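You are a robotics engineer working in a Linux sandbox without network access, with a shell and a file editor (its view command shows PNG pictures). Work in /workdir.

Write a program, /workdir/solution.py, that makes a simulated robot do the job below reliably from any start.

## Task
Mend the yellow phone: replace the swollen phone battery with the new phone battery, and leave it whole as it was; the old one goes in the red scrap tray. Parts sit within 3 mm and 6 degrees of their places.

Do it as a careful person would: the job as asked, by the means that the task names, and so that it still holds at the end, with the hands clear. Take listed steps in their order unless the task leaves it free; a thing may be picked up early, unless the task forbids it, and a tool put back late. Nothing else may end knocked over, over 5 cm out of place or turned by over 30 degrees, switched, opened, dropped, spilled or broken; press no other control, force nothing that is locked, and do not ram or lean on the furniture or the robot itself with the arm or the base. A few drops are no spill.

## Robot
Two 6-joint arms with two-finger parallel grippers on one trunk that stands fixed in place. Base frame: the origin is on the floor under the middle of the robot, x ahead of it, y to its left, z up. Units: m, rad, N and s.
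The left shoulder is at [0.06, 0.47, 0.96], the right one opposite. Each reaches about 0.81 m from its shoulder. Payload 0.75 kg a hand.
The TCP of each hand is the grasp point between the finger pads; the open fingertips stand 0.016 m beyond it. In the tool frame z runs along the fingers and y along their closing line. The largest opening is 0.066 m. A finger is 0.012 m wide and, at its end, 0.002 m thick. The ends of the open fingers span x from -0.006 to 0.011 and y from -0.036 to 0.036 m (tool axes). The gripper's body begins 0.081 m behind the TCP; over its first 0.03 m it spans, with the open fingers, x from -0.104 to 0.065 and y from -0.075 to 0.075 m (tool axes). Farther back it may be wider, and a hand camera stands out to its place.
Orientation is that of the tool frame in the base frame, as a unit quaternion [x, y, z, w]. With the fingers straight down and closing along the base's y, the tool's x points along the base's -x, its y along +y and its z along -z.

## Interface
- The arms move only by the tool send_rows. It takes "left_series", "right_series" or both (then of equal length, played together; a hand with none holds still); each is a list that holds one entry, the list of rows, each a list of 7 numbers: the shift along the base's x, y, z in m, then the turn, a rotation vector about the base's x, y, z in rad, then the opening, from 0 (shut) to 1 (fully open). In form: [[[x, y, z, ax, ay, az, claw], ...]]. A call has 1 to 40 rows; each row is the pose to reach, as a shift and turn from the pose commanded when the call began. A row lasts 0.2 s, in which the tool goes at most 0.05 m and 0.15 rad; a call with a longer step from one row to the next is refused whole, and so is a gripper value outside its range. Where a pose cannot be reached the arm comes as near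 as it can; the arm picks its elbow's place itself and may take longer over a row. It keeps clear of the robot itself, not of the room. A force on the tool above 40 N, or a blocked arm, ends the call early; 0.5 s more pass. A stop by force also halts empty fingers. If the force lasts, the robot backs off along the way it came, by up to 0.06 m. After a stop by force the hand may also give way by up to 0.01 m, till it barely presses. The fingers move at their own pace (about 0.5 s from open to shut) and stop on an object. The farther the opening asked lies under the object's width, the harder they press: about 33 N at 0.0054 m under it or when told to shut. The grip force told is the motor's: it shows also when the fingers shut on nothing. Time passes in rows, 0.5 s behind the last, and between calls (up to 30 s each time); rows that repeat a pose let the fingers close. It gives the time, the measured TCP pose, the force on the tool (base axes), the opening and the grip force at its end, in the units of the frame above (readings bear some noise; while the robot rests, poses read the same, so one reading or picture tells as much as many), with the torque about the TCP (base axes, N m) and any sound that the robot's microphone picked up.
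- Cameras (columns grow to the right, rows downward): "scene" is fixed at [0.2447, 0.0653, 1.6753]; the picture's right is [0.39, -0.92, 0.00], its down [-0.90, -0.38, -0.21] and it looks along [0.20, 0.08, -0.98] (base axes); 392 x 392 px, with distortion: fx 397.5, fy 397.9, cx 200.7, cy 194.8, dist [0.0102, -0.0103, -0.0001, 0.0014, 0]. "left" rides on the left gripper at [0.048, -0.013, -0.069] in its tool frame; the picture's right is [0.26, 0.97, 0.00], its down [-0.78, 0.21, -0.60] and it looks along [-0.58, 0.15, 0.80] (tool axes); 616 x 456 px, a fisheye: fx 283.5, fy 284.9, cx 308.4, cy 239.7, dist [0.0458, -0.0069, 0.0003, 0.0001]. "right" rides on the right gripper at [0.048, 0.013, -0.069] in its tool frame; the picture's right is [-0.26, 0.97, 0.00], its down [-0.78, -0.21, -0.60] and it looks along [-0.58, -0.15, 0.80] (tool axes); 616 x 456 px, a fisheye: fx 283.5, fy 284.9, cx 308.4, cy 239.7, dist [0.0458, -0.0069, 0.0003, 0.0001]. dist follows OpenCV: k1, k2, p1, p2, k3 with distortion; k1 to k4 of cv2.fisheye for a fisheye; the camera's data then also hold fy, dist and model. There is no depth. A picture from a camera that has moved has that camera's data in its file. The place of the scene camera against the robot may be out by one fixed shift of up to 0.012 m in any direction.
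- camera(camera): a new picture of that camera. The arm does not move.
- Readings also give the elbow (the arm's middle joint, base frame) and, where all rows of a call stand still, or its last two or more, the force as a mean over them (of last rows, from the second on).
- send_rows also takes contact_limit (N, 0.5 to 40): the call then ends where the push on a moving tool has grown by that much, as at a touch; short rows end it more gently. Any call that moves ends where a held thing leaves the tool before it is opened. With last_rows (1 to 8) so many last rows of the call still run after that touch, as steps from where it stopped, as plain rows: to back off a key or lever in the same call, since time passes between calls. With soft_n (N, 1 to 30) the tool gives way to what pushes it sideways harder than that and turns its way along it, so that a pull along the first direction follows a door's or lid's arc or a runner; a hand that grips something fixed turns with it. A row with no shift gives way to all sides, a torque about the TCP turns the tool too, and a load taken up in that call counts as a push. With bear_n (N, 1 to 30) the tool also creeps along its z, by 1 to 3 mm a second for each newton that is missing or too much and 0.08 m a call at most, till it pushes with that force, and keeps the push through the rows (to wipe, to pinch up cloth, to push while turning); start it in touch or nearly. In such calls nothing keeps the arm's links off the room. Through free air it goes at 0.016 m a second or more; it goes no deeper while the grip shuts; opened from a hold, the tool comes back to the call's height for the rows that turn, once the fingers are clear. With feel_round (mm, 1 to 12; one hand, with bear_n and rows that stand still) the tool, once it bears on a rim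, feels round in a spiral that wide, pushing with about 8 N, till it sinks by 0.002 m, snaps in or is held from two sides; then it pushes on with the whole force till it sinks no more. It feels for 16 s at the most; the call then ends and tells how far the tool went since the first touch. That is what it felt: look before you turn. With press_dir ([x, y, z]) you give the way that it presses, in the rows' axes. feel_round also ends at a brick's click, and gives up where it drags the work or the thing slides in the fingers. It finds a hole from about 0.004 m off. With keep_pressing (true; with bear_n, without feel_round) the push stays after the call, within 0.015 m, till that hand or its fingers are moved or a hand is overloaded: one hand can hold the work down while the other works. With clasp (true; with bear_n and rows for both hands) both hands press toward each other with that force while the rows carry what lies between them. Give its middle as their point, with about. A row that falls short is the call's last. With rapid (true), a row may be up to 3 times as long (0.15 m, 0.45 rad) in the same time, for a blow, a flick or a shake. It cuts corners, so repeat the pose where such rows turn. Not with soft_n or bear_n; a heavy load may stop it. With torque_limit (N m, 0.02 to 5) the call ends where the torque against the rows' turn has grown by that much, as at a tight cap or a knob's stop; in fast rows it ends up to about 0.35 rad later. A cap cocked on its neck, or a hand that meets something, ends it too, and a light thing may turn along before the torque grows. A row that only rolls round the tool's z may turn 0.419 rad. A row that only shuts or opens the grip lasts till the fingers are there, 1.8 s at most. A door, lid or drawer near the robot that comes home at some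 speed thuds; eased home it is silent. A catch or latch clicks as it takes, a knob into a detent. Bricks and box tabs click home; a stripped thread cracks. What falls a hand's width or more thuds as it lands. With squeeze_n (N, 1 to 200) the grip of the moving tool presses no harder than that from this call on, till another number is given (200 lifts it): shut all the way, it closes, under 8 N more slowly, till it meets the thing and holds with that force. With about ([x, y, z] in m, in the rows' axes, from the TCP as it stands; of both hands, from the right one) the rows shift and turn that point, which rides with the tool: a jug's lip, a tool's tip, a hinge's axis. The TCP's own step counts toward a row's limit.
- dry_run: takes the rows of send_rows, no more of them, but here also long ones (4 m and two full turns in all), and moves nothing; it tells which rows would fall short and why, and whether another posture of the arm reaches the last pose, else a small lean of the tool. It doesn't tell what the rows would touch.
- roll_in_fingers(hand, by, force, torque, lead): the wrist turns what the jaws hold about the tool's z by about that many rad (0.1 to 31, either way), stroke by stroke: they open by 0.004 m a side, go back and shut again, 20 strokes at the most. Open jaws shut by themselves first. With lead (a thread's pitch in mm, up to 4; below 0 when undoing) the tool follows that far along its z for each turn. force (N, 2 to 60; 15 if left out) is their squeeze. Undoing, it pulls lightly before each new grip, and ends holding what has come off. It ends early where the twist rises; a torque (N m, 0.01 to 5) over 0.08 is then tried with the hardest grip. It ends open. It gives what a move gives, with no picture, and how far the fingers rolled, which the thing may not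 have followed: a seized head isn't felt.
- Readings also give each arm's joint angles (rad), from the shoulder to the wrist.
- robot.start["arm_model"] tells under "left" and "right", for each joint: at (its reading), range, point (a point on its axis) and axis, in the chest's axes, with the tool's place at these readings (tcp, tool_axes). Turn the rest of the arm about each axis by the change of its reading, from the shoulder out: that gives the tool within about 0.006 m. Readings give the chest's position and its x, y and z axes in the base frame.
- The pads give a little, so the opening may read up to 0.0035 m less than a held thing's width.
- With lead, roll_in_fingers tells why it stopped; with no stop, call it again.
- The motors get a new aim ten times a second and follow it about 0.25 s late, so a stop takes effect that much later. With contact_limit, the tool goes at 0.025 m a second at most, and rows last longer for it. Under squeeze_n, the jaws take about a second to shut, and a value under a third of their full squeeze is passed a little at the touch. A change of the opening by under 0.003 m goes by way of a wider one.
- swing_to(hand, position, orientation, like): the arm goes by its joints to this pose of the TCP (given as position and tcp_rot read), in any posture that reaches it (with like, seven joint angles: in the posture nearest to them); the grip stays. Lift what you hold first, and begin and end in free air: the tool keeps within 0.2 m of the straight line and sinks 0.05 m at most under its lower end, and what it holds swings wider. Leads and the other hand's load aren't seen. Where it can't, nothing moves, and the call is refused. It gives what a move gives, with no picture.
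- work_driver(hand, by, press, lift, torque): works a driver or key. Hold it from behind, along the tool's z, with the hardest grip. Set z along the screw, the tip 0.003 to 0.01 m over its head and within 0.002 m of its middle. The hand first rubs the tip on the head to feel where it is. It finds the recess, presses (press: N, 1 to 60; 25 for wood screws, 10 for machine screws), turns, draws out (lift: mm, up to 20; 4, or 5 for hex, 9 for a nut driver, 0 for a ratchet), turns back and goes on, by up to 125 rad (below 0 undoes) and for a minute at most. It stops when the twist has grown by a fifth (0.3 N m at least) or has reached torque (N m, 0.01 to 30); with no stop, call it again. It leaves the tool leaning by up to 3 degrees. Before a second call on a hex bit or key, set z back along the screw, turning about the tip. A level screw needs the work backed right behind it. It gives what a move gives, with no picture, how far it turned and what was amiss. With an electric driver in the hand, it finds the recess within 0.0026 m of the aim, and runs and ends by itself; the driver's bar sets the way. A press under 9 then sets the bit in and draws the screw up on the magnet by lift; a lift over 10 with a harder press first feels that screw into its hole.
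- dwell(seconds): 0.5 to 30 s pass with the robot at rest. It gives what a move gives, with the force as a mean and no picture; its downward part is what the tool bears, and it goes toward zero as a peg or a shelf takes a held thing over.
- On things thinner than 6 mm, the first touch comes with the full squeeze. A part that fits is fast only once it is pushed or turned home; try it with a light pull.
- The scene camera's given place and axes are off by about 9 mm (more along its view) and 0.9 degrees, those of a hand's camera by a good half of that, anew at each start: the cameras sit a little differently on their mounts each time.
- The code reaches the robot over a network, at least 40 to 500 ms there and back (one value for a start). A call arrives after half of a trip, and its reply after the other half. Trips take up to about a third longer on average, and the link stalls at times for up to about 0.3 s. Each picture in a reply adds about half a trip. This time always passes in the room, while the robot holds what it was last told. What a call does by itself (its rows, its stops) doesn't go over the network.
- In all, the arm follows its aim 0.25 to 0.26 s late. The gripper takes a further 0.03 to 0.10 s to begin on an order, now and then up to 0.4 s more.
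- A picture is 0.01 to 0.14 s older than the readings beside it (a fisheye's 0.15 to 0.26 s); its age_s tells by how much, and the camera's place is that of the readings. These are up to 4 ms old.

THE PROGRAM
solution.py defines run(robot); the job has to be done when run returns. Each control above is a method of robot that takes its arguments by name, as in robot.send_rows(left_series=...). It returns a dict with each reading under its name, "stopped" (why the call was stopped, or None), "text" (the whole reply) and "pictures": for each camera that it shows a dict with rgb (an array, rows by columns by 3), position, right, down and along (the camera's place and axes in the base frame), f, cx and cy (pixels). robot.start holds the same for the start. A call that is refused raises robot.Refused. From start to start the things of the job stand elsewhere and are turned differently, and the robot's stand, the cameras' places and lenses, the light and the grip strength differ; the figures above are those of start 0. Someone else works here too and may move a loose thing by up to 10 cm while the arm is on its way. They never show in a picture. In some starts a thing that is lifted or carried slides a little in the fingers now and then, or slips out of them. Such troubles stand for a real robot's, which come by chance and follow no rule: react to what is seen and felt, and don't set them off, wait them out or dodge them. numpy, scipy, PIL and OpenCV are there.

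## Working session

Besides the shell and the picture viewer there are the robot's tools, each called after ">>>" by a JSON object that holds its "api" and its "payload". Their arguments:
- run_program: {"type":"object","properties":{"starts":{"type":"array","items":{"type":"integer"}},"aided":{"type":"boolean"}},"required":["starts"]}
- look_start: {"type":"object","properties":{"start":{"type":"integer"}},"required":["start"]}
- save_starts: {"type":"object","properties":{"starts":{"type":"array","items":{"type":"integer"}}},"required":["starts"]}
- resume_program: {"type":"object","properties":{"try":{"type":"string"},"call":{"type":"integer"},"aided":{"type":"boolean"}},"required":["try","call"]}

Start 0 reads:
t: 0.0
left_position: [0.387, 0.2878, 1.0597]
left_tcp_rot: [0.001, 1.0, 0.005, -0.009]
left_ft_force: [-0.1, 0.3, -0.7]
left_wrist_torque: [-0.03, -0.01, -0.01]
left_finger_gap: 0.066
left_finger_force: 0.1
left_joint angles: [0.508, 0.063, 0.0, 1.494, 0.0, 1.604, 0.506]
left_elbow: [0.1279, 0.432, 1.2559]
right_position: [0.3501, -0.027, 0.9742]
right_tcp_rot: [-0.003, 1.0, -0.011, -0.007]
right_ft_force: [-0.6, -1.2, -0.4]
right_wrist_torque: [-0.04, -0.03, 0.0]
right_finger_gap: 0.066
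right_finger_force: 0.0
right_joint angles: [0.991, 0.681, 0.0, 0.829, 0.0, 1.656, 0.983]
right_elbow: [0.189, -0.2728, 1.156]
chest position: [-0.0003, -0.0001, 0.9601]
chest axes: [[1.0, 0.0, 0.0], [0.0, 1.0, 0.0], [0.0, 0.0, 1.0]]
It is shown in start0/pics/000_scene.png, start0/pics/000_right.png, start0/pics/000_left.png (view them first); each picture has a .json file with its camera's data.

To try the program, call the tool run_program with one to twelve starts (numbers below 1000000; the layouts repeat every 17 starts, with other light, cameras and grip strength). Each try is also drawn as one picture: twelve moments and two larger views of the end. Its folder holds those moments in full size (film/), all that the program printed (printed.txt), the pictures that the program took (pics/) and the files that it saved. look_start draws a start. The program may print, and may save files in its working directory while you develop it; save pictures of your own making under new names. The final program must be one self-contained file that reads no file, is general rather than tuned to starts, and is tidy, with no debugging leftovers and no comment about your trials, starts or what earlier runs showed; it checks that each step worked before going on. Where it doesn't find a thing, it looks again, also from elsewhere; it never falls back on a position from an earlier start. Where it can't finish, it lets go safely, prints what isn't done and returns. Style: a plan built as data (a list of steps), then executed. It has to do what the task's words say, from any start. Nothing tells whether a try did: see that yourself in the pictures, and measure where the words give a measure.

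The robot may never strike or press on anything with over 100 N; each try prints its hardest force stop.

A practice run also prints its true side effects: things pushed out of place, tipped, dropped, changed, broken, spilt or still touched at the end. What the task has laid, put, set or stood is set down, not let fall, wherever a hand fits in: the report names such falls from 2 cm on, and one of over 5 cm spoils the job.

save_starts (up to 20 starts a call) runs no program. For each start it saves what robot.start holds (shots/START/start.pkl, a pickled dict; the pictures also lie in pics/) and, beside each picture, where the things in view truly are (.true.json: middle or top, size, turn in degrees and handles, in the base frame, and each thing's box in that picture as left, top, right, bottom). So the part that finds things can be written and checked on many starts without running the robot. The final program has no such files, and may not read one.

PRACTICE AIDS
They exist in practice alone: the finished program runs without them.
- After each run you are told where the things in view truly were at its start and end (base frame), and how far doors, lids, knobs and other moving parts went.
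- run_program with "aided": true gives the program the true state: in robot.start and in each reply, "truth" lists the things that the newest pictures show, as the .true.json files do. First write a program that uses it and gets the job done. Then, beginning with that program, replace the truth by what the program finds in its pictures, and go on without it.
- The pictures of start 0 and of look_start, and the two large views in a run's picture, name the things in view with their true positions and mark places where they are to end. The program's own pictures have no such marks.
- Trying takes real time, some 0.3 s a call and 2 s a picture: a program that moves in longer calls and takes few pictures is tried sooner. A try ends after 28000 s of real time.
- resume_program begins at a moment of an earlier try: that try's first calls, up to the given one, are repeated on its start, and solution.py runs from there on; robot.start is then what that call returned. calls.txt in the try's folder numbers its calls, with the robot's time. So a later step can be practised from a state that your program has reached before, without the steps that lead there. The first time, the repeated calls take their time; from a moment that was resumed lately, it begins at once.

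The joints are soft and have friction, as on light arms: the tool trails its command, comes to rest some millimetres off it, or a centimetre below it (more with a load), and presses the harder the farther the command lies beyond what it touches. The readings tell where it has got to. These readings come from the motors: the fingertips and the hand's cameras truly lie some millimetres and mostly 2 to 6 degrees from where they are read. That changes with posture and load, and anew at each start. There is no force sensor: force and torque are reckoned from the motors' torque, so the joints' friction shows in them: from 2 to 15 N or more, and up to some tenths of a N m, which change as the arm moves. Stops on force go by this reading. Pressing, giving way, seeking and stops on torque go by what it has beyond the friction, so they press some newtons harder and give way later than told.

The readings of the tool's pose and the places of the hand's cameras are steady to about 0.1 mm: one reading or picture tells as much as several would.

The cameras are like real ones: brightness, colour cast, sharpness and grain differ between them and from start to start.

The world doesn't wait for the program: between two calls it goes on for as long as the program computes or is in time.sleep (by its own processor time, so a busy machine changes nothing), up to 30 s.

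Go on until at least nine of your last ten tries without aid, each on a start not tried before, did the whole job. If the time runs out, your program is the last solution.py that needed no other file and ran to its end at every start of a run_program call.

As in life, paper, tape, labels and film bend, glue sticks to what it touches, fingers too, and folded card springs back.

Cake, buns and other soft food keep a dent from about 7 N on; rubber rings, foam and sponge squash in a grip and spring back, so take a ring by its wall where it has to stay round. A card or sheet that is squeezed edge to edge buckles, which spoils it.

```bash
cd /workdir; ls -laR . | head -50; cat start0/pics/*.json; python3 -V; nproc; free -g; pip list 2>/dev/null
```

```text
.:
total 16
drwxr-xr-x  4 agent agent 4096 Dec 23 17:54 .
drwxr-xr-x 22 root  root  4096 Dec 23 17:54 ..
drwxr-xr-x  2 agent agent 4096 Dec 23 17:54 pics
drwxr-xr-x  3 agent agent 4096 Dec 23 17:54 start0

./pics:
total 8
drwxr-xr-x 2 agent agent 4096 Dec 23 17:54 .
drwxr-xr-x 4 agent agent 4096 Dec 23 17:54 ..

./start0:
total 12
drwxr-xr-x 3 agent agent 4096 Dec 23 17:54 .
drwxr-xr-x 4 agent agent 4096 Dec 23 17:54 ..
drwxr-xr-x 2 agent agent 4096 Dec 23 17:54 pics

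./start0/pics:
total 1052
drwxr-xr-x 2 agent agent   4096 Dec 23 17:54 .
drwxr-xr-x 3 agent agent   4096 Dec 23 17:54 ..
-rw-r--r-- 1 agent agent    273 Jan  1  1970 000_left.json
-rw-r--r-- 1 agent agent 428330 Jan  1  1970 000_left.png
-rw-r--r-- 1 agent agent    273 Jan  1  1970 000_right.json
-rw-r--r-- 1 agent agent 364406 Jan  1  1970 000_right.png
-rw-r--r-- 1 agent agent    277 Jan  1  1970 000_scene.json
-rw-r--r-- 1 agent agent 261064 Jan  1  1970 000_scene.png
{"position": [0.3404, 0.2755, 1.1308], "right": [-0.2533, 0.9673, 0.0148], "down": [0.7864, 0.197, 0.5854], "along": [0.5634, 0.1599, -0.8106], "f": 283.5, "cx": 308.4, "cy": 239.7, "fy": 284.9, "dist": [0.0458, -0.0069, 0.0003, 0.0001], "model": "fisheye", "age_s": 0.217}{"position": [0.303, -0.0118, 1.0433], "right": [0.25, 0.968, -0.0232], "down": [0.7848, -0.1886, 0.5904], "along": [0.5672, -0.1658, -0.8068], "f": 283.5, "cx": 308.4, "cy": 239.7, "fy": 284.9, "dist": [0.0458, -0.0069, 0.0003, 0.0001], "model": "fisheye", "age_s": 0.187}{"position": [0.2447, 0.0653, 1.6753], "right": [0.3851, -0.9229, 0.0], "down": [-0.9015, -0.3762, -0.2138], "along": [0.1973, 0.0823, -0.9769], "f": 397.5, "cx": 200.7, "cy": 194.8, "fy": 397.9, "dist": [0.0102, -0.0103, -0.0001, 0.0014, 0], "model": "radial", "age_s": 0.064}Python 3.13.15
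2
               total        used        free      shared  buff/cache   available
Mem:               3           0           3           0           0           3
Swap:              0           0           0
```

View /workdir/start0/pics/000_scene.png

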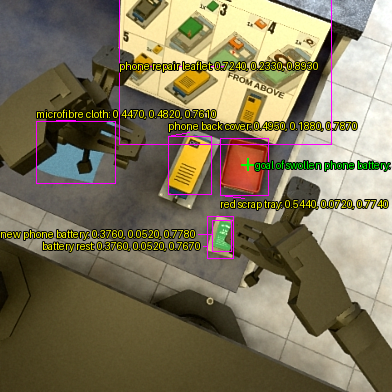

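View /workdir/start0/pics/000_right.png

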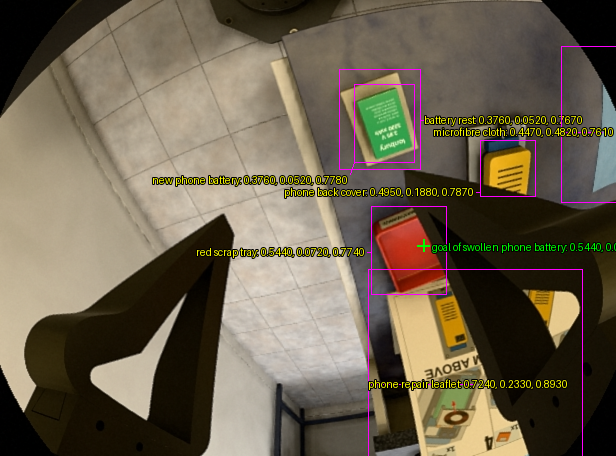

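View /workdir/start0/pics/000_left.png

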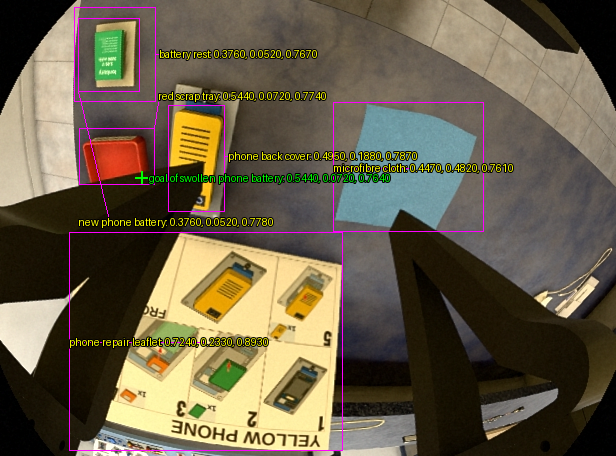

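>>> {"api": "save_starts", "payload": {"starts": [0,1,2,3,4,5,6,7,8,9,10,11,12,13,14,15,16]}}

```text
shots/0: start.pkl, pics/000_scene.true.json, pics/000_right.true.json, pics/000_left.true.json
shots/1: start.pkl, pics/000_scene.true.json, pics/000_right.true.json, pics/000_left.true.json
shots/2: start.pkl, pics/000_scene.true.json, pics/000_right.true.json, pics/000_left.true.json
shots/3: start.pkl, pics/000_scene.true.json, pics/000_right.true.json, pics/000_left.true.json
shots/4: start.pkl, pics/000_scene.true.json, pics/000_right.true.json, pics/000_left.true.json
shots/5: start.pkl, pics/000_scene.true.json, pics/000_right.true.json, pics/000_left.true.json
shots/6: start.pkl, pics/000_scene.true.json, pics/000_right.true.json, pics/000_left.true.json
shots/7: start.pkl, pics/000_scene.true.json, pics/000_right.true.json, pics/000_left.true.json
shots/8: start.pkl, pics/000_scene.true.json, pics/000_right.true.json, pics/000_left.true.json
shots/9: start.pkl, pics/000_scene.true.json, pics/000_right.true.json, pics/000_left.true.json
shots/10: start.pkl, pics/000_scene.true.json, pics/000_right.true.json, pics/000_left.true.json
shots/11: start.pkl, pics/000_scene.true.json, pics/000_right.true.json, pics/000_left.true.json
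shots/12: start.pkl, pics/000_scene.true.json, pics/000_right.true.json, pics/000_left.true.json
shots/13: start.pkl, pics/000_scene.true.json, pics/000_right.true.json, pics/000_left.true.json
shots/14: start.pkl, pics/000_scene.true.json, pics/000_right.true.json, pics/000_left.true.json
shots/15: start.pkl, pics/000_scene.true.json, pics/000_right.true.json, pics/000_left.true.json
shots/16: start.pkl, pics/000_scene.true.json, pics/000_right.true.json, pics/000_left.true.json
```

>>> {"api": "look_start", "payload": {"start": 1}}

```text
t: 0.0
left_position: [0.3629, 0.2067, 1.0142]
left_tcp_rot: [0.001, 1.0, 0.007, -0.008]
left_ft_force: [-0.8, -0.1, -0.2]
left_wrist_torque: [-0.02, -0.01, 0.0]
left_finger_gap: 0.0661
left_finger_force: 0.0
left_joint angles: [0.716, 0.162, 0.0, 1.517, 0.0, 1.485, 0.712]
left_elbow: [0.1411, 0.3989, 1.246]
right_position: [0.337, -0.102, 1.0174]
right_tcp_rot: [-0.002, 1.0, -0.01, -0.006]
right_ft_force: [0.1, -0.6, -0.6]
right_wrist_torque: [0.01, -0.02, 0.0]
right_finger_gap: 0.0661
right_finger_force: 0.1
right_joint angles: [0.927, 0.375, 0.0, 1.197, 0.0, 1.593, 0.922]
right_elbow: [0.159, -0.3381, 1.217]
chest position: [-0.0, -0.0001, 0.9602]
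chest axes: [[1.0, 0.0, 0.0], [0.0, 1.0, 0.0], [0.0, 0.0, 1.0]]
pictures: runs/002_start1/pics/000_scene.png, runs/002_start1/pics/000_right.png, runs/002_start1/pics/000_left.png
```

```bash
cd /workdir; ls shots/0 shots/0/pics; for c in scene left right; do cat shots/0/pics/000_$c.true.json; echo; done; python3 -c "
import pickle
d=pickle.load(open('shots/0/start.pkl','rb'))
for k,v in d.items():
    if k!='pictures': print(k, v)
for k,v in d['pictures'].items(): print(k,{a:b for a,b in v.items() if a!='rgb'})
"; python3 -c "import cv2,scipy,numpy,PIL;print(cv2.__version__,scipy.__version__,numpy.__version__,PIL.__version__)"
```

```text
shots/0:
pics
start.pkl

shots/0/pics:
000_left.json
000_left.png
000_left.true.json
000_right.json
000_right.png
000_right.true.json
000_scene.json
000_scene.png
000_scene.true.json
{"time_s": 0.0, "things": [{"name": "new phone battery", "centre": [0.376, 0.052, 0.778], "size": [0.04, 0.062, 0.007], "yaw": -84.0, "tilt": 0, "foot_top_z": [0.775, 0.782], "box": [212, 220, 231, 251]}, {"name": "phone back cover", "centre": [0.495, 0.188, 0.787], "size": [0.058, 0.128, 0.015], "yaw": -90.0, "tilt": 0, "foot_top_z": [0.78, 0.795], "box": [168, 136, 211, 194]}, {"name": "red scrap tray", "top": [0.544, 0.072, 0.764], "size": [0.086, 0.109], "yaw": -80.0}, {"name": "battery rest", "centre": [0.376, 0.052, 0.767], "size": [0.06, 0.084, 0.015], "yaw": -84.0, "tilt": 0, "foot_top_z": [0.76, 0.775], "box": [207, 216, 233, 258]}, {"name": "red scrap tray", "centre": [0.544, 0.072, 0.774], "size": [0.092, 0.115, 0.028], "yaw": -80.0, "tilt": 0, "foot_top_z": [0.76, 0.788], "box": [220, 138, 268, 195]}, {"name": "microfibre cloth", "centre": [0.447, 0.482, 0.761], "corners": [[0.352, 0.56, 0.761], [0.371, 0.384, 0.761], [0.548, 0.402, 0.761], [0.529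, 0.578, 0.761]], "top_z": 0.762, "own_corners": [[0.548, 0.402, 0.761], [0.529, 0.578, 0.761], [0.352, 0.56, 0.761], [0.371, 0.384, 0.761]], "lies_open": 1.0, "box": [36, 121, 115, 183]}, {"name": "phone repair leaflet", "centre": [0.724, 0.233, 0.893], "size": [0.42, 0.193, 0.265], "yaw": -90.0, "tilt": 0, "foot_top_z": [0.76, 1.025], "box": [119, -8, 331, 144]}]}
{"time_s": 0.0, "things": [{"name": "new phone battery", "centre": [0.376, 0.052, 0.778], "size": [0.04, 0.062, 0.007], "yaw": -84.0, "tilt": 0, "foot_top_z": [0.775, 0.782], "box": [78, 18, 139, 91]}, {"name": "phone back cover", "centre": [0.495, 0.188, 0.787], "size": [0.058, 0.128, 0.015], "yaw": -90.0, "tilt": 0, "foot_top_z": [0.78, 0.795], "box": [168, 105, 224, 211]}, {"name": "red scrap tray", "top": [0.544, 0.072, 0.764], "size": [0.086, 0.109], "yaw": -80.0}, {"name": "battery rest", "centre": [0.376, 0.052, 0.767], "size": [0.06, 0.084, 0.015], "yaw": -84.0, "tilt": 0, "foot_top_z": [0.76, 0.775], "box": [74, 7, 155, 101]}, {"name": "red scrap tray", "centre": [0.544, 0.072, 0.774], "size": [0.092, 0.115, 0.028], "yaw": -80.0, "tilt": 0, "foot_top_z": [0.76, 0.788], "box": [79, 128, 154, 184]}, {"name": "microfibre cloth", "centre": [0.447, 0.482, 0.761], "corners": [[0.352, 0.56, 0.761], [0.371, 0.384, 0.761], [0.548, 0.402, 0.761], [0.529, 0.578, 0.761]], "top_z": 0.762, "own_corners": [[0.548, 0.402, 0.761], [0.529, 0.578, 0.761], [0.352, 0.56, 0.761], [0.371, 0.384, 0.761]], "lies_open": 1.0, "box": [333, 102, 483, 231]}, {"name": "phone repair leaflet", "centre": [0.724, 0.233, 0.893], "size": [0.42, 0.193, 0.265], "yaw": -90.0, "tilt": 0, "foot_top_z": [0.76, 1.025], "box": [69, 232, 342, 450]}]}
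{"time_s": 0.0, "things": [{"name": "new phone battery", "centre": [0.376, 0.052, 0.778], "size": [0.04, 0.062, 0.007], "yaw": -84.0, "tilt": 0, "foot_top_z": [0.775, 0.782], "box": [354, 84, 414, 162]}, {"name": "phone back cover", "centre": [0.495, 0.188, 0.787], "size": [0.058, 0.128, 0.015], "yaw": -90.0, "tilt": 0, "foot_top_z": [0.78, 0.795], "box": [480, 140, 535, 196]}, {"name": "red scrap tray", "top": [0.544, 0.072, 0.764], "size": [0.086, 0.109], "yaw": -80.0}, {"name": "battery rest", "centre": [0.376, 0.052, 0.767], "size": [0.06, 0.084, 0.015], "yaw": -84.0, "tilt": 0, "foot_top_z": [0.76, 0.775], "box": [339, 69, 420, 169]}, {"name": "red scrap tray", "centre": [0.544, 0.072, 0.774], "size": [0.092, 0.115, 0.028], "yaw": -80.0, "tilt": 0, "foot_top_z": [0.76, 0.788], "box": [371, 206, 446, 294]}, {"name": "microfibre cloth", "centre": [0.447, 0.482, 0.761], "corners": [[0.352, 0.56, 0.761], [0.371, 0.384, 0.761], [0.548, 0.402, 0.761], [0.529, 0.578, 0.761]], "top_z": 0.762, "own_corners": [[0.548, 0.402, 0.761], [0.529, 0.578, 0.761], [0.352, 0.56, 0.761], [0.371, 0.384, 0.761]], "lies_open": 1.0, "box": [561, 46, 644, 202]}, {"name": "phone repair leaflet", "centre": [0.724, 0.233, 0.893], "size": [0.42, 0.193, 0.265], "yaw": -90.0, "tilt": 0, "foot_top_z": [0.76, 1.025], "box": [368, 269, 582, 496]}]}
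stopped None
text t: 0.0
left_position: [0.387, 0.2878, 1.0597]
left_tcp_rot: [0.001, 1.0, 0.005, -0.009]
left_ft_force: [-0.1, 0.3, -0.7]
left_wrist_torque: [-0.03, -0.01, -0.01]
left_finger_gap: 0.066
left_finger_force: 0.1
left_joint angles: [0.508, 0.063, 0.0, 1.494, 0.0, 1.604, 0.506]
left_elbow: [0.1279, 0.432, 1.2559]
right_position: [0.3501, -0.027, 0.9742]
right_tcp_rot: [-0.003, 1.0, -0.011, -0.007]
right_ft_force: [-0.6, -1.2, -0.4]
right_wrist_torque: [-0.04, -0.03, 0.0]
right_finger_gap: 0.066
right_finger_force: 0.0
right_joint angles: [0.991, 0.681, 0.0, 0.829, 0.0, 1.656, 0.983]
right_elbow: [0.189, -0.2728, 1.156]
chest position: [-0.0003, -0.0001, 0.9601]
chest axes: [[1.0, 0.0, 0.0], [0.0, 1.0, 0.0], [0.0, 0.0, 1.0]]
t 0.0
left_position [0.387, 0.2878, 1.0597]
left_tcp_rot [0.001, 1.0, 0.005, -0.009]
left_ft_force [-0.1, 0.3, -0.7]
left_wrist_torque [-0.03, -0.01, -0.01]
left_finger_gap 0.066
left_finger_force 0.1
left_joint angles [0.508, 0.063, 0.0, 1.494, 0.0, 1.604, 0.506]
left_elbow [0.1279, 0.432, 1.2559]
right_position [0.3501, -0.027, 0.9742]
right_tcp_rot [-0.003, 1.0, -0.011, -0.007]
right_ft_force [-0.6, -1.2, -0.4]
right_wrist_torque [-0.04, -0.03, 0.0]
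right_finger_gap 0.066
right_finger_force 0.0
right_joint angles [0.991, 0.681, 0.0, 0.829, 0.0, 1.656, 0.983]
right_elbow [0.189, -0.2728, 1.156]
chest position [-0.0003, -0.0001, 0.9601]
chest axes [[1.0, 0.0, 0.0], [0.0, 1.0, 0.0], [0.0, 0.0, 1.0]]
arm_model {'left': {'at': [0.50876, 0.06336, 0.0, 1.49487, -0.0007, 1.60448, 0.50597], 'range': [[-3.05433, 3.05433], [-1.81514, 1.22173], [0.0, 0.0], [0.03491, 3.10669], [-3.05433, 3.05433], [-1.8326, 2.19911], [-3.05433, 3.05433]], 'point': [[0.06, 0.47, -0.048], [0.06, 0.47, 0.0], [0.06, 0.47, 0.0], [0.1285, 0.4318, 0.2956], [0.3031, 0.3344, 0.2981], [0.3905, 0.2857, 0.2994], [0.3886, 0.2869, 0.1947]], 'axis': [[0.0, 0.0, -1.0], [0.487, 0.8734, 0.0], [0.0, 0.0, 0.0], [0.487, 0.8734, 0.0], [-0.8733, 0.487, -0.0126], [0.487, 0.8734, 0.0008], [0.0181, -0.011, 0.9998]], 'slides': [False, False, False, False, False, False, False], 'tcp': [0.3869, 0.2879, 0.0997], 'tool_axes': [[-0.9998, 0.0018, 0.0173], [0.002, 0.9999, 0.0109], [-0.0173, 0.011, -0.9998]]}, 'right': {'at': [0.99117, 0.68068, 0.0, 0.82955, 0.0007, 1.65632, 0.98349], 'range': [[-3.05433, 3.05433], [-1.81514, 1.22173], [0.0, 0.0], [0.03491, 3.10669], [-3.05433, 3.05433], [-1.8326, 2.19911], [-3.05433, 3.05433]], 'point': [[0.06, -0.47, -0.0481], [0.06, -0.47, 0.0], [0.06, -0.47, 0.0], [0.1887, -0.2733, 0.1957], [0.2981, -0.1063, 0.2078], [0.3527, -0.0228, 0.2139], [0.3513, -0.0249, 0.1091]], 'axis': [[0.0, 0.0, 1.0], [-0.8367, 0.5477, 0.0], [0.0, 0.0, 0.0], [-0.8367, 0.5477, 0.0], [0.5467, 0.8351, 0.0606], [-0.8367, 0.5476, 0.0008], [-0.0143, -0.0204, -0.9997]], 'slides': [False, False, False, False, False, False, False], 'tcp': [0.35, -0.0269, 0.0142], 'tool_axes': [[-0.9999, -0.0069, 0.0137], [-0.0071, 0.9998, -0.0203], [-0.0135, -0.0204, -0.9997]]}}
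scene {'position': array([0.2447, 0.0653, 1.6753]), 'right': array([ 0.3851, -0.9229,  0.    ]), 'down': array([-0.9015, -0.3762, -0.2138]), 'along': array([ 0.1973,  0.0823, -0.9769]), 'f': 397.5, 'cx': 200.7, 'cy': 194.8, 'fy': 397.9, 'dist': array([ 0.0102, -0.0103, -0.0001,  0.0014,  0.    ]), 'model': 'radial', 'age_s': 0.064}
right {'position': array([ 0.303 , -0.0118,  1.0433]), 'right': array([ 0.25  ,  0.968 , -0.0232]), 'down': array([ 0.7848, -0.1886,  0.5904]), 'along': array([ 0.5672, -0.1658, -0.8068]), 'f': 283.5, 'cx': 308.4, 'cy': 239.7, 'fy': 284.9, 'dist': array([ 0.0458, -0.0069,  0.0003,  0.0001]), 'model': 'fisheye', 'age_s': 0.187}
left {'position': array([0.3404, 0.2755, 1.1308]), 'right': array([-0.2533,  0.9673,  0.0148]), 'down': array([0.7864, 0.197 , 0.5854]), 'along': array([ 0.5634,  0.1599, -0.8106]), 'f': 283.5, 'cx': 308.4, 'cy': 239.7, 'fy': 284.9, 'dist': array([ 0.0458, -0.0069,  0.0003,  0.0001]), 'model': 'fisheye', 'age_s': 0.217}
4.12.0 1.16.1 2.3.5 12.3.0
```

```bash
cd /workdir; mkdir -p w; python3 -c "
import cv2,numpy as np
ims=[cv2.imread(f'shots/{i}/pics/000_scene.png') for i in range(17)]
print([i.shape for i in ims])
ims=[cv2.resize(i,(392,392)) for i in ims]
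for k,i in enumerate(ims): cv2.putText(i,str(k),(5,380),0,1,(255,255,255),2)
ims.append(ims[0]*0)
cv2.imwrite('w/sc_a.png',np.vstack([np.hstack(ims[r*3:r*3+3]) for r in range(3)]))
cv2.imwrite('w/sc_b.png',np.vstack([np.hstack(ims[r*3:r*3+3]) for r in range(3,6)]))
"
```

```text
[(392, 392, 3), (392, 392, 3), (392, 392, 3), (392, 392, 3), (392, 392, 3), (392, 392, 3), (392, 392, 3), (392, 392, 3), (392, 392, 3), (392, 392, 3), (392, 392, 3), (392, 392, 3), (392, 392, 3), (392, 392, 3), (392, 392, 3), (392, 392, 3), (392, 392, 3)]
```

View /workdir/w/sc_a.png

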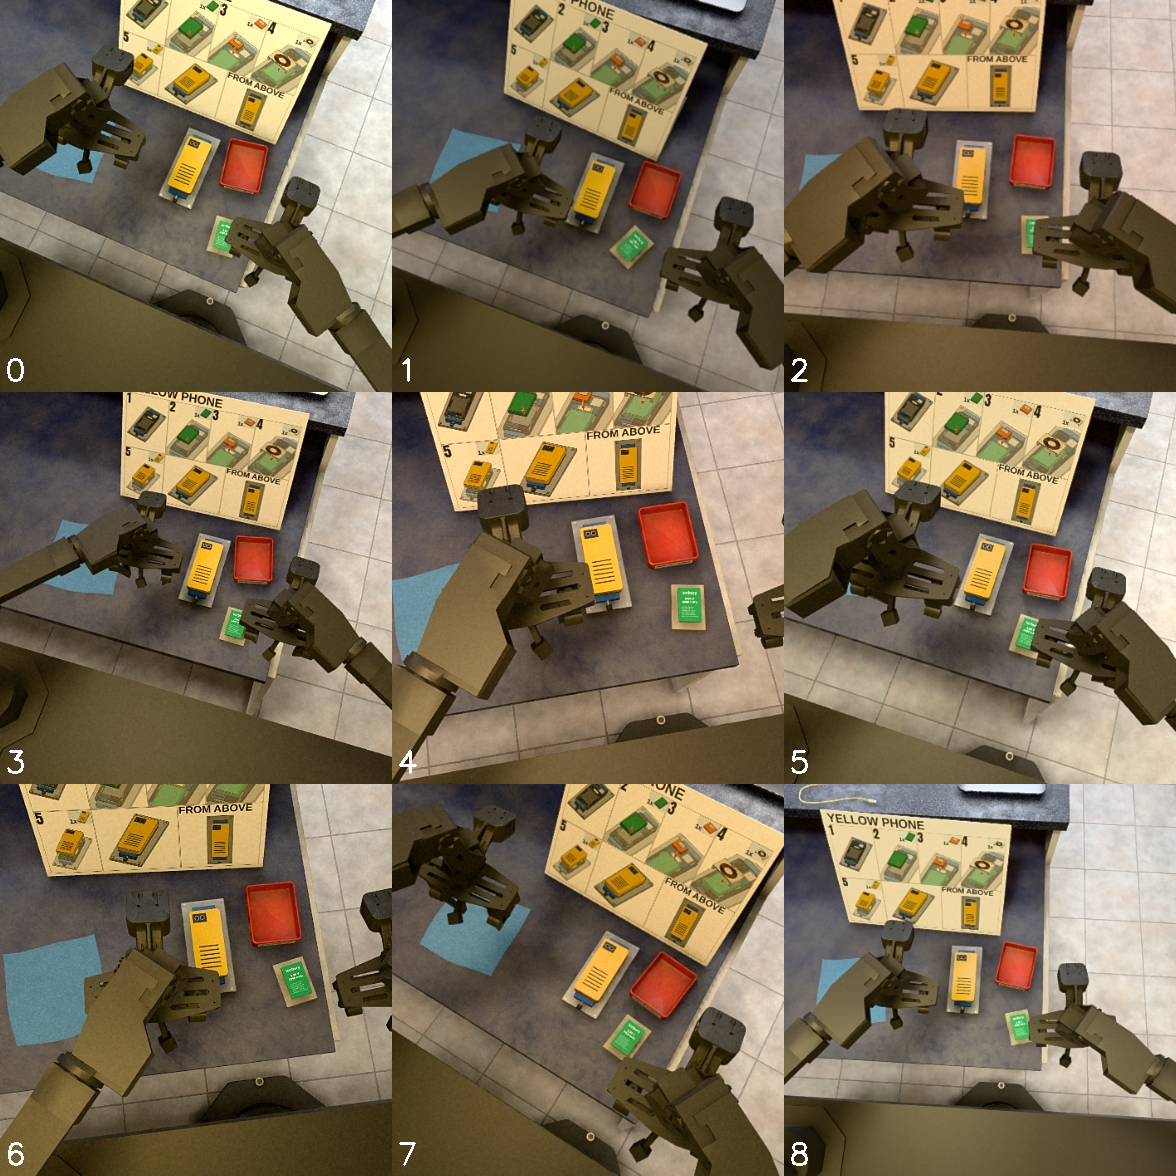

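View /workdir/w/sc_b.png

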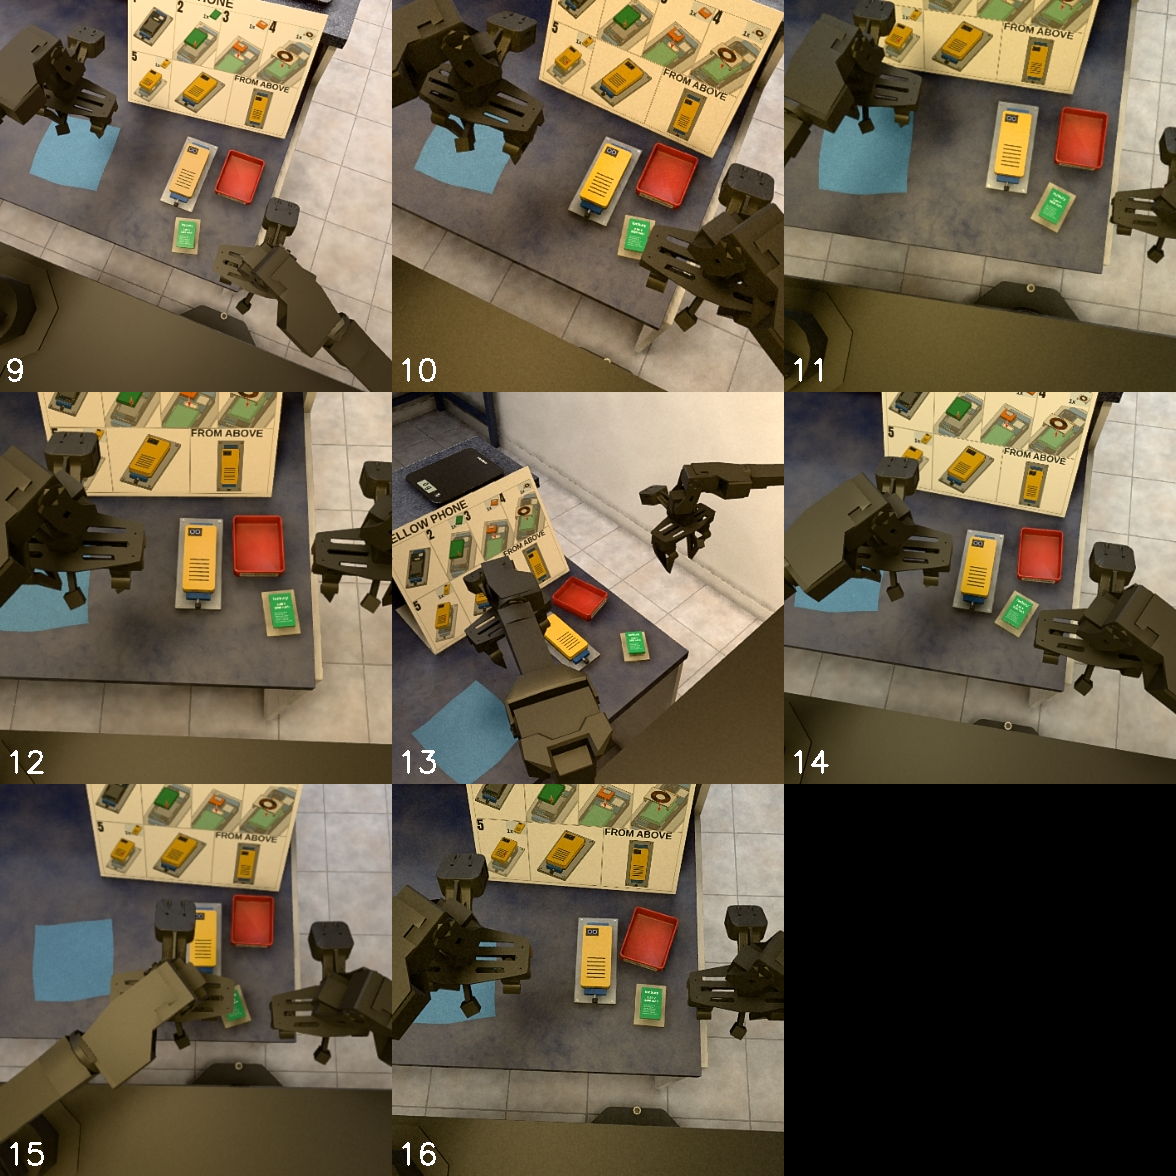

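```bash
cd /workdir; python3 -c "
import json,pickle,numpy as np
for i in range(17):
    T={}
    for c in ['scene','left','right']:
        for t in json.load(open(f'shots/{i}/pics/000_{c}.true.json'))['things']:
            if 'centre' in t: T[t['name']]=t
    d=pickle.load(open(f'shots/{i}/start.pkl','rb'))
    print(i,' | '.join(f\"{n.split()[-2][:4]}{n.split()[-1][:4]} {t['centre']} {t.get('yaw')}\" for n,t in sorted(T.items())))
    print('    L',d['left_position'],'R',d['right_position'],'cam',d['pictures']['scene']['position'],d['pictures']['scene']['f'], d['pictures']['left']['f'], d['pictures']['left']['rgb'].shape, [T[n]['size'] for n in ['new phone battery','phone back cover','red scrap tray','battery rest'] if n in T])
"
python3 -c "
import cv2,numpy as np
a=cv2.imread('shots/0/pics/000_left.png')[225:456,80:350]
a=cv2.resize(cv2.rotate(a,cv2.ROTATE_180),None,fx=4,fy=4,interpolation=cv2.INTER_CUBIC)
cv2.imwrite('w/a.png',a)
"
```

```text
0 battrest [0.376, 0.052, 0.767] -84.0 | micrclot [0.447, 0.482, 0.761] None | phonbatt [0.376, 0.052, 0.778] -84.0 | backcove [0.495, 0.188, 0.787] -90.0 | repaleaf [0.724, 0.233, 0.893] -90.0 | scratray [0.544, 0.072, 0.774] -80.0
    L [0.387, 0.2878, 1.0597] R [0.3501, -0.027, 0.9742] cam [0.2447 0.0653 1.6753] 397.5 283.5 (456, 616, 3) [[0.04, 0.062, 0.007], [0.058, 0.128, 0.015], [0.092, 0.115, 0.028], [0.06, 0.084, 0.015]]
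1 battrest [0.403, 0.015, 0.767] -116.0 | micrclot [0.447, 0.432, 0.761] None | phonbatt [0.403, 0.015, 0.778] -116.0 | backcove [0.495, 0.138, 0.787] -90.0 | repaleaf [0.736, 0.227, 0.893] -96.0 | scratray [0.545, 0.008, 0.774] -90.0
    L [0.3629, 0.2067, 1.0142] R [0.337, -0.102, 1.0174] cam [0.2308 0.031  1.6952] 414.8 283.5 (456, 616, 3) [[0.04, 0.062, 0.007], [0.058, 0.128, 0.015], [0.092, 0.115, 0.028], [0.06, 0.084, 0.015]]
2 battrest [0.377, -0.011, 0.767] -87.0 | micrclot [0.447, 0.432, 0.761] None | phonbatt [0.377, -0.011, 0.778] -87.0 | backcove [0.495, 0.138, 0.787] -90.0 | scratray [0.541, 0.004, 0.774] -93.0
    L [0.3025, 0.1847, 1.0982] R [0.2839, -0.0463, 1.0518] cam [0.1699 0.0721 1.6689] 419.3 283.5 (456, 616, 3) [[0.04, 0.062, 0.007], [0.058, 0.128, 0.015], [0.092, 0.115, 0.028], [0.06, 0.084, 0.015]]
3 battrest [0.377, 0.029, 0.767] -91.0 | micrclot [0.447, 0.432, 0.761] None | phonbatt [0.377, 0.029, 0.778] -91.0 | backcove [0.495, 0.138, 0.787] -90.0 | repaleaf [0.739, 0.201, 0.893] -88.0 | scratray [0.548, 0.031, 0.774] -78.0
    L [0.3553, 0.2197, 1.0078] R [0.2826, -0.0578, 1.0434] cam [ 0.0057 -0.0124  1.9669] 534.3 283.5 (456, 616, 3) [[0.04, 0.062, 0.007], [0.058, 0.128, 0.015], [0.092, 0.115, 0.028], [0.06, 0.084, 0.015]]
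4 battrest [0.386, -0.003, 0.767] -101.0 | micrclot [0.447, 0.432, 0.761] None | phonbatt [0.386, -0.003, 0.778] -101.0 | backcove [0.495, 0.138, 0.787] -90.0 | scratray [0.525, 0.007, 0.774] -90.0
    L [0.3319, 0.2548, 1.0711] R [0.2808, -0.0661, 1.051] cam [0.1782 0.1882 1.6644] 508.4 283.5 (456, 616, 3) [[0.04, 0.062, 0.007], [0.058, 0.128, 0.015], [0.092, 0.115, 0.028], [0.06, 0.084, 0.015]]
5 battrest [0.435, 0.058, 0.767] -92.0 | micrclot [0.497, 0.482, 0.761] None | phonbatt [0.435, 0.058, 0.778] -92.0 | backcove [0.545, 0.188, 0.787] -90.0 | scratray [0.585, 0.057, 0.774] -84.0
    L [0.345, 0.2357, 1.0755] R [0.3505, -0.0191, 0.9742] cam [0.1789 0.062  1.646 ] 422.2 283.5 (456, 616, 3) [[0.04, 0.062, 0.007], [0.058, 0.128, 0.015], [0.092, 0.115, 0.028], [0.06, 0.084, 0.015]]
6 battrest [0.408, -0.015, 0.767] -79.0 | micrclot [0.447, 0.432, 0.761] None | phonbatt [0.408, -0.015, 0.778] -79.0 | backcove [0.495, 0.138, 0.787] -90.0 | repaleaf [0.753, 0.214, 0.893] -94.0 | scratray [0.54, 0.009, 0.774] -91.0
    L [0.3503, 0.2277, 1.0449] R [0.3429, -0.0786, 0.9748] cam [0.2632 0.189  1.6975] 500.7 283.5 (456, 616, 3) [[0.04, 0.062, 0.007], [0.058, 0.128, 0.015], [0.092, 0.115, 0.028], [0.06, 0.084, 0.015]]
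7 battrest [0.402, 0.023, 0.767] -96.0 | micrclot [0.447, 0.432, 0.761] None | phonbatt [0.402, 0.023, 0.778] -96.0 | backcove [0.495, 0.138, 0.787] -90.0 | repaleaf [0.728, 0.162, 0.893] -92.0 | scratray [0.534, 0.015, 0.774] -97.0
    L [0.401, 0.3127, 1.0056] R [0.2769, -0.0824, 1.0487] cam [ 0.1862 -0.025   1.643 ] 436.2 283.5 (456, 616, 3) [[0.04, 0.062, 0.007], [0.058, 0.128, 0.015], [0.092, 0.115, 0.028], [0.06, 0.084, 0.015]]
8 battrest [0.376, -0.011, 0.767] -75.0 | micrclot [0.447, 0.432, 0.761] None | phonbatt [0.376, -0.011, 0.778] -75.0 | backcove [0.495, 0.138, 0.787] -90.0 | repaleaf [0.728, 0.256, 0.893] -92.0 | scratray [0.536, 0.004, 0.774] -100.0
    L [0.3783, 0.2378, 1.0174] R [0.3411, -0.0869, 0.975] cam [0.2383 0.0811 1.7084] 362.9 283.5 (456, 616, 3) [[0.04, 0.062, 0.007], [0.058, 0.128, 0.015], [0.092, 0.115, 0.028], [0.06, 0.084, 0.015]]
9 battrest [0.347, 0.188, 0.767] -74.0 | micrclot [0.447, 0.532, 0.761] None | phonbatt [0.347, 0.188, 0.778] -74.0 | backcove [0.495, 0.238, 0.787] -90.0 | repaleaf [0.743, 0.266, 0.893] -84.0 | scratray [0.526, 0.119, 0.774] -89.0
    L [0.4214, 0.4101, 1.0282] R [0.2853, 0.0256, 0.9736] cam [0.208  0.1067 1.6574] 370.4 283.5 (456, 616, 3) [[0.04, 0.062, 0.007], [0.058, 0.128, 0.015], [0.092, 0.115, 0.028], [0.06, 0.084, 0.015]]
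10 battrest [0.408, 0.034, 0.767] -77.0 | micrclot [0.447, 0.432, 0.761] None | phonbatt [0.408, 0.034, 0.778] -77.0 | backcove [0.495, 0.138, 0.787] -90.0 | scratray [0.55, 0.029, 0.774] -89.0
    L [0.3452, 0.2363, 1.0838] R [0.2792, -0.0713, 1.0611] cam [ 0.1402 -0.0201  1.6281] 454.6 283.5 (456, 616, 3) [[0.04, 0.062, 0.007], [0.058, 0.128, 0.015], [0.092, 0.115, 0.028], [0.06, 0.084, 0.015]]
11 battrest [0.385, 0.041, 0.767] -110.0 | micrclot [0.447, 0.432, 0.761] None | phonbatt [0.385, 0.041, 0.778] -110.0 | backcove [0.495, 0.138, 0.787] -90.0 | repaleaf [0.723, 0.24, 0.893] -91.0 | scratray [0.529, 0.005, 0.774] -91.0
    L [0.4465, 0.3471, 1.0058] R [0.343, -0.0789, 0.9751] cam [0.2274 0.1391 1.7   ] 468.0 283.5 (456, 616, 3) [[0.04, 0.062, 0.007], [0.058, 0.128, 0.015], [0.092, 0.115, 0.028], [0.06, 0.084, 0.015]]
12 battrest [0.402, -0.012, 0.767] -83.0 | micrclot [0.447, 0.432, 0.761] None | phonbatt [0.402, -0.012, 0.778] -83.0 | backcove [0.495, 0.138, 0.787] -90.0 | scratray [0.528, 0.031, 0.774] -88.0
    L [0.3274, 0.2615, 1.0989] R [0.3466, -0.0619, 1.0288] cam [0.1266 0.1102 1.6522] 507.2 283.5 (456, 616, 3) [[0.04, 0.062, 0.007], [0.058, 0.128, 0.015], [0.092, 0.115, 0.028], [0.06, 0.084, 0.015]]
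13 battrest [0.366, 0.018, 0.767] -128.0 | micrclot [0.447, 0.432, 0.761] None | phonbatt [0.366, 0.018, 0.778] -128.0 | backcove [0.495, 0.138, 0.787] -90.0 | repaleaf [0.764, 0.172, 0.893] -90.0 | scratray [0.563, 0.017, 0.774] -76.0
    L [0.3845, 0.3276, 1.0087] R [0.3446, -0.073, 1.0097] cam [-0.1358  0.6271  1.7976] 534.3 283.5 (456, 616, 3) [[0.04, 0.062, 0.007], [0.058, 0.128, 0.015], [0.092, 0.115, 0.028], [0.06, 0.084, 0.015]]
14 battrest [0.412, 0.044, 0.767] -113.0 | micrclot [0.447, 0.432, 0.761] None | phonbatt [0.412, 0.044, 0.778] -113.0 | backcove [0.495, 0.138, 0.787] -90.0 | scratray [0.546, 0.013, 0.774] -87.0
    L [0.3525, 0.2246, 1.0698] R [0.2846, -0.0463, 1.0576] cam [0.1707 0.0669 1.6453] 438.3 283.5 (456, 616, 3) [[0.04, 0.062, 0.007], [0.058, 0.128, 0.015], [0.092, 0.115, 0.028], [0.06, 0.084, 0.015]]
15 battrest [0.347, 0.071, 0.767] -72.0 | micrclot [0.447, 0.432, 0.761] None | phonbatt [0.347, 0.071, 0.778] -72.0 | backcove [0.495, 0.138, 0.787] -90.0 | scratray [0.541, 0.027, 0.774] -92.0
    L [0.3035, 0.183, 1.0847] R [0.2865, -0.0271, 1.0578] cam [0.2194 0.133  1.6843] 414.5 283.5 (456, 616, 3) [[0.04, 0.062, 0.007], [0.058, 0.128, 0.015], [0.092, 0.115, 0.028], [0.06, 0.084, 0.015]]
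16 battrest [0.404, 0.029, 0.767] -93.0 | micrclot [0.447, 0.432, 0.761] None | phonbatt [0.404, 0.029, 0.778] -93.0 | backcove [0.495, 0.138, 0.787] -90.0 | scratray [0.54, 0.033, 0.774] -107.0
    L [0.3486, 0.2812, 1.0917] R [0.346, -0.0599, 0.9746] cam [0.191  0.1092 1.6685] 461.1 283.5 (456, 616, 3) [[0.04, 0.062, 0.007], [0.058, 0.128, 0.015], [0.092, 0.115, 0.028], [0.06, 0.084, 0.015]]
```

View /workdir/w/a.png

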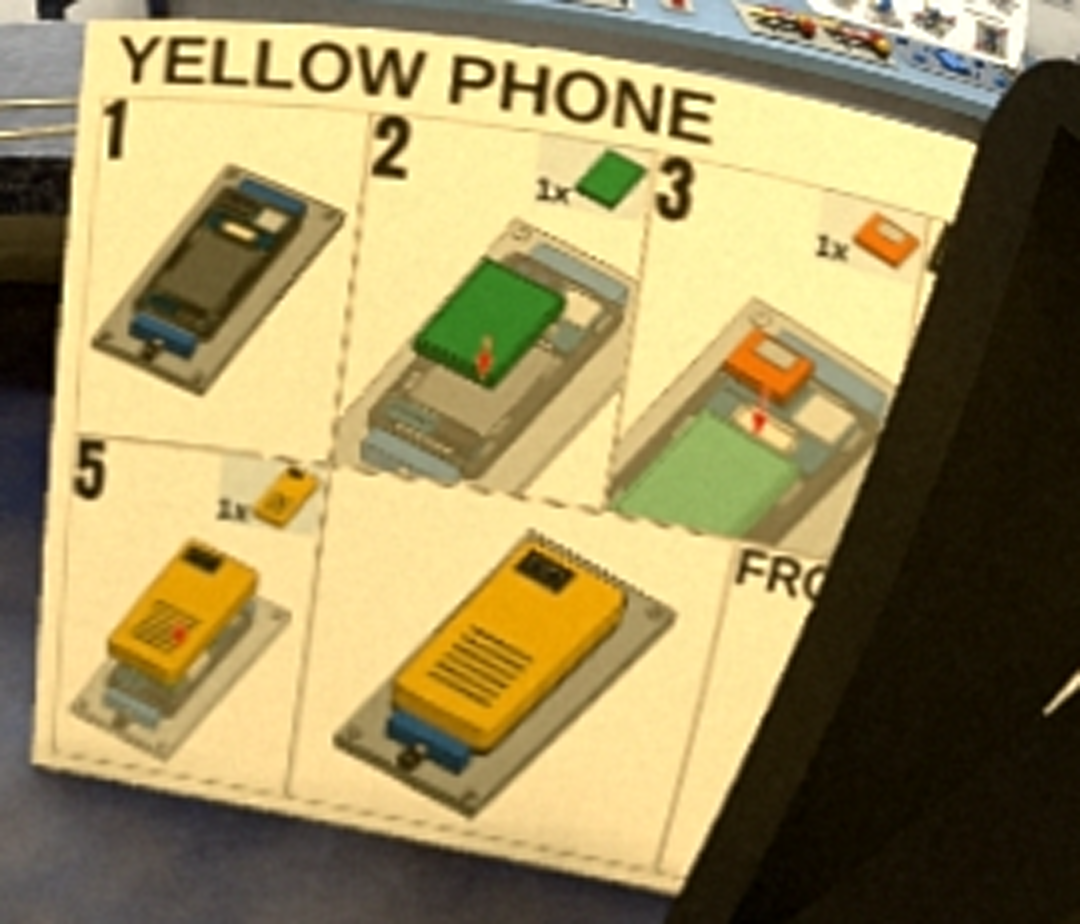

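```bash
cd /workdir; mkdir -p dev; cat > dev/lib0.py <<'EOF'
import numpy as np, time, pickle, os
from scipy.spatial.transform import Rotation as Rot
DOWN = Rot.from_matrix(np.diag([-1.0, 1.0, -1.0]))
def ori(yaw=0, pitch=0, roll=0):
    return Rot.from_euler('z', yaw, degrees=True) * Rot.from_euler('y', pitch, degrees=True) * Rot.from_euler('x', roll, degrees=True) * DOWN
class Arm:
    def __init__(s, robot, side):
        s.r = robot; s.side = side; s.last = robot.start
        s.p = np.array(robot.start[side + '_position'], float)
        s.R = Rot.from_quat(robot.start[side + '_tcp_rot'])
        s.claw = min(1.0, robot.start[side + '_finger_gap'] / 0.066)
    def pos(s): return np.array(s.last[s.side + '_position'])
    def rot(s): return Rot.from_quat(s.last[s.side + '_tcp_rot'])
    def force(s): return np.array(s.last[s.side + '_ft_force'])
    def gap(s): return s.last[s.side + '_finger_gap']
    def move(s, p=None, R=None, claw=None, step=0.03, hold=1, **kw):
        p = s.p if p is None else np.array(p, float)
        R = s.R if R is None else R
        if claw is not None: s.claw = claw
        d = p - s.p; rv = (R * s.R.inv()).as_rotvec()
        n = max(1, int(np.ceil(max(np.linalg.norm(d) / step, np.linalg.norm(rv) / 0.12))))
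        rows = [[*(d * (i + 1) / n), *(rv * (i + 1) / n), s.claw] for i in range(n)]
        rows += [rows[-1]] * hold
        rows = [[float(x) for x in r] for r in rows]
        s.last = s.r.send_rows(**{s.side + '_series': [rows]}, **kw)
        s.p, s.R = p, R
        s.show()
        return s.last
    def show(s):
        print(s.side, 't=%.1f' % s.last['t'], 'cmd', s.p.round(4), 'err', ((s.pos() - s.p) * 1000).round(1), 'rot', np.degrees((s.rot() * s.R.inv()).as_rotvec()).round(1), 'F', s.force(), 'gap', s.gap(), s.last[s.side + '_finger_force'], s.last['stopped'], list(s.last.get('pictures', {})))
    def pic(s):
        return s.r.camera(camera=s.side)
EOF
cat > dev/e1.py <<'EOF'
def run(robot):
    print(os.getcwd(), os.listdir('.'), os.path.exists('/workdir/dev'))
    print([a for a in dir(robot) if not a.startswith('_')])
    L = Arm(robot, 'left'); R = Arm(robot, 'right')
    R.move([0.3, -0.15, 1.0], ori())
    print(R.last['text'])
    for y in (0.36, 0.26, 0.16, 0.08):
        L.move([0.62, y, 1.0], ori(0, -15))
        r = L.pic()
    print(r['text'])
    L.move([0.6, 0.26, 0.92], ori(0, -15)); L.pic()
    L.move([0.6, 0.13, 0.92], ori(0, -15)); L.pic()
    L.move([0.495, 0.188, 0.90], ori()); L.pic()
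    L.move([0.495, 0.188, 0.85], ori()); L.pic()
    L.move([0.495, 0.188, 0.82], ori()); L.pic()
    L.move([0.43, 0.188, 0.82], ori()); L.pic()
    L.move([0.495, 0.188, 0.85], ori(90)); L.pic()
    L.move([0.495, 0.13, 0.82], ori(90)); L.pic()
    L.move([0.495, 0.188, 0.85], ori(0), claw=0); L.pic()
    robot.camera(camera='scene')
EOF
cat dev/lib0.py dev/e1.py > solution.py
```

```text
(no output)
```

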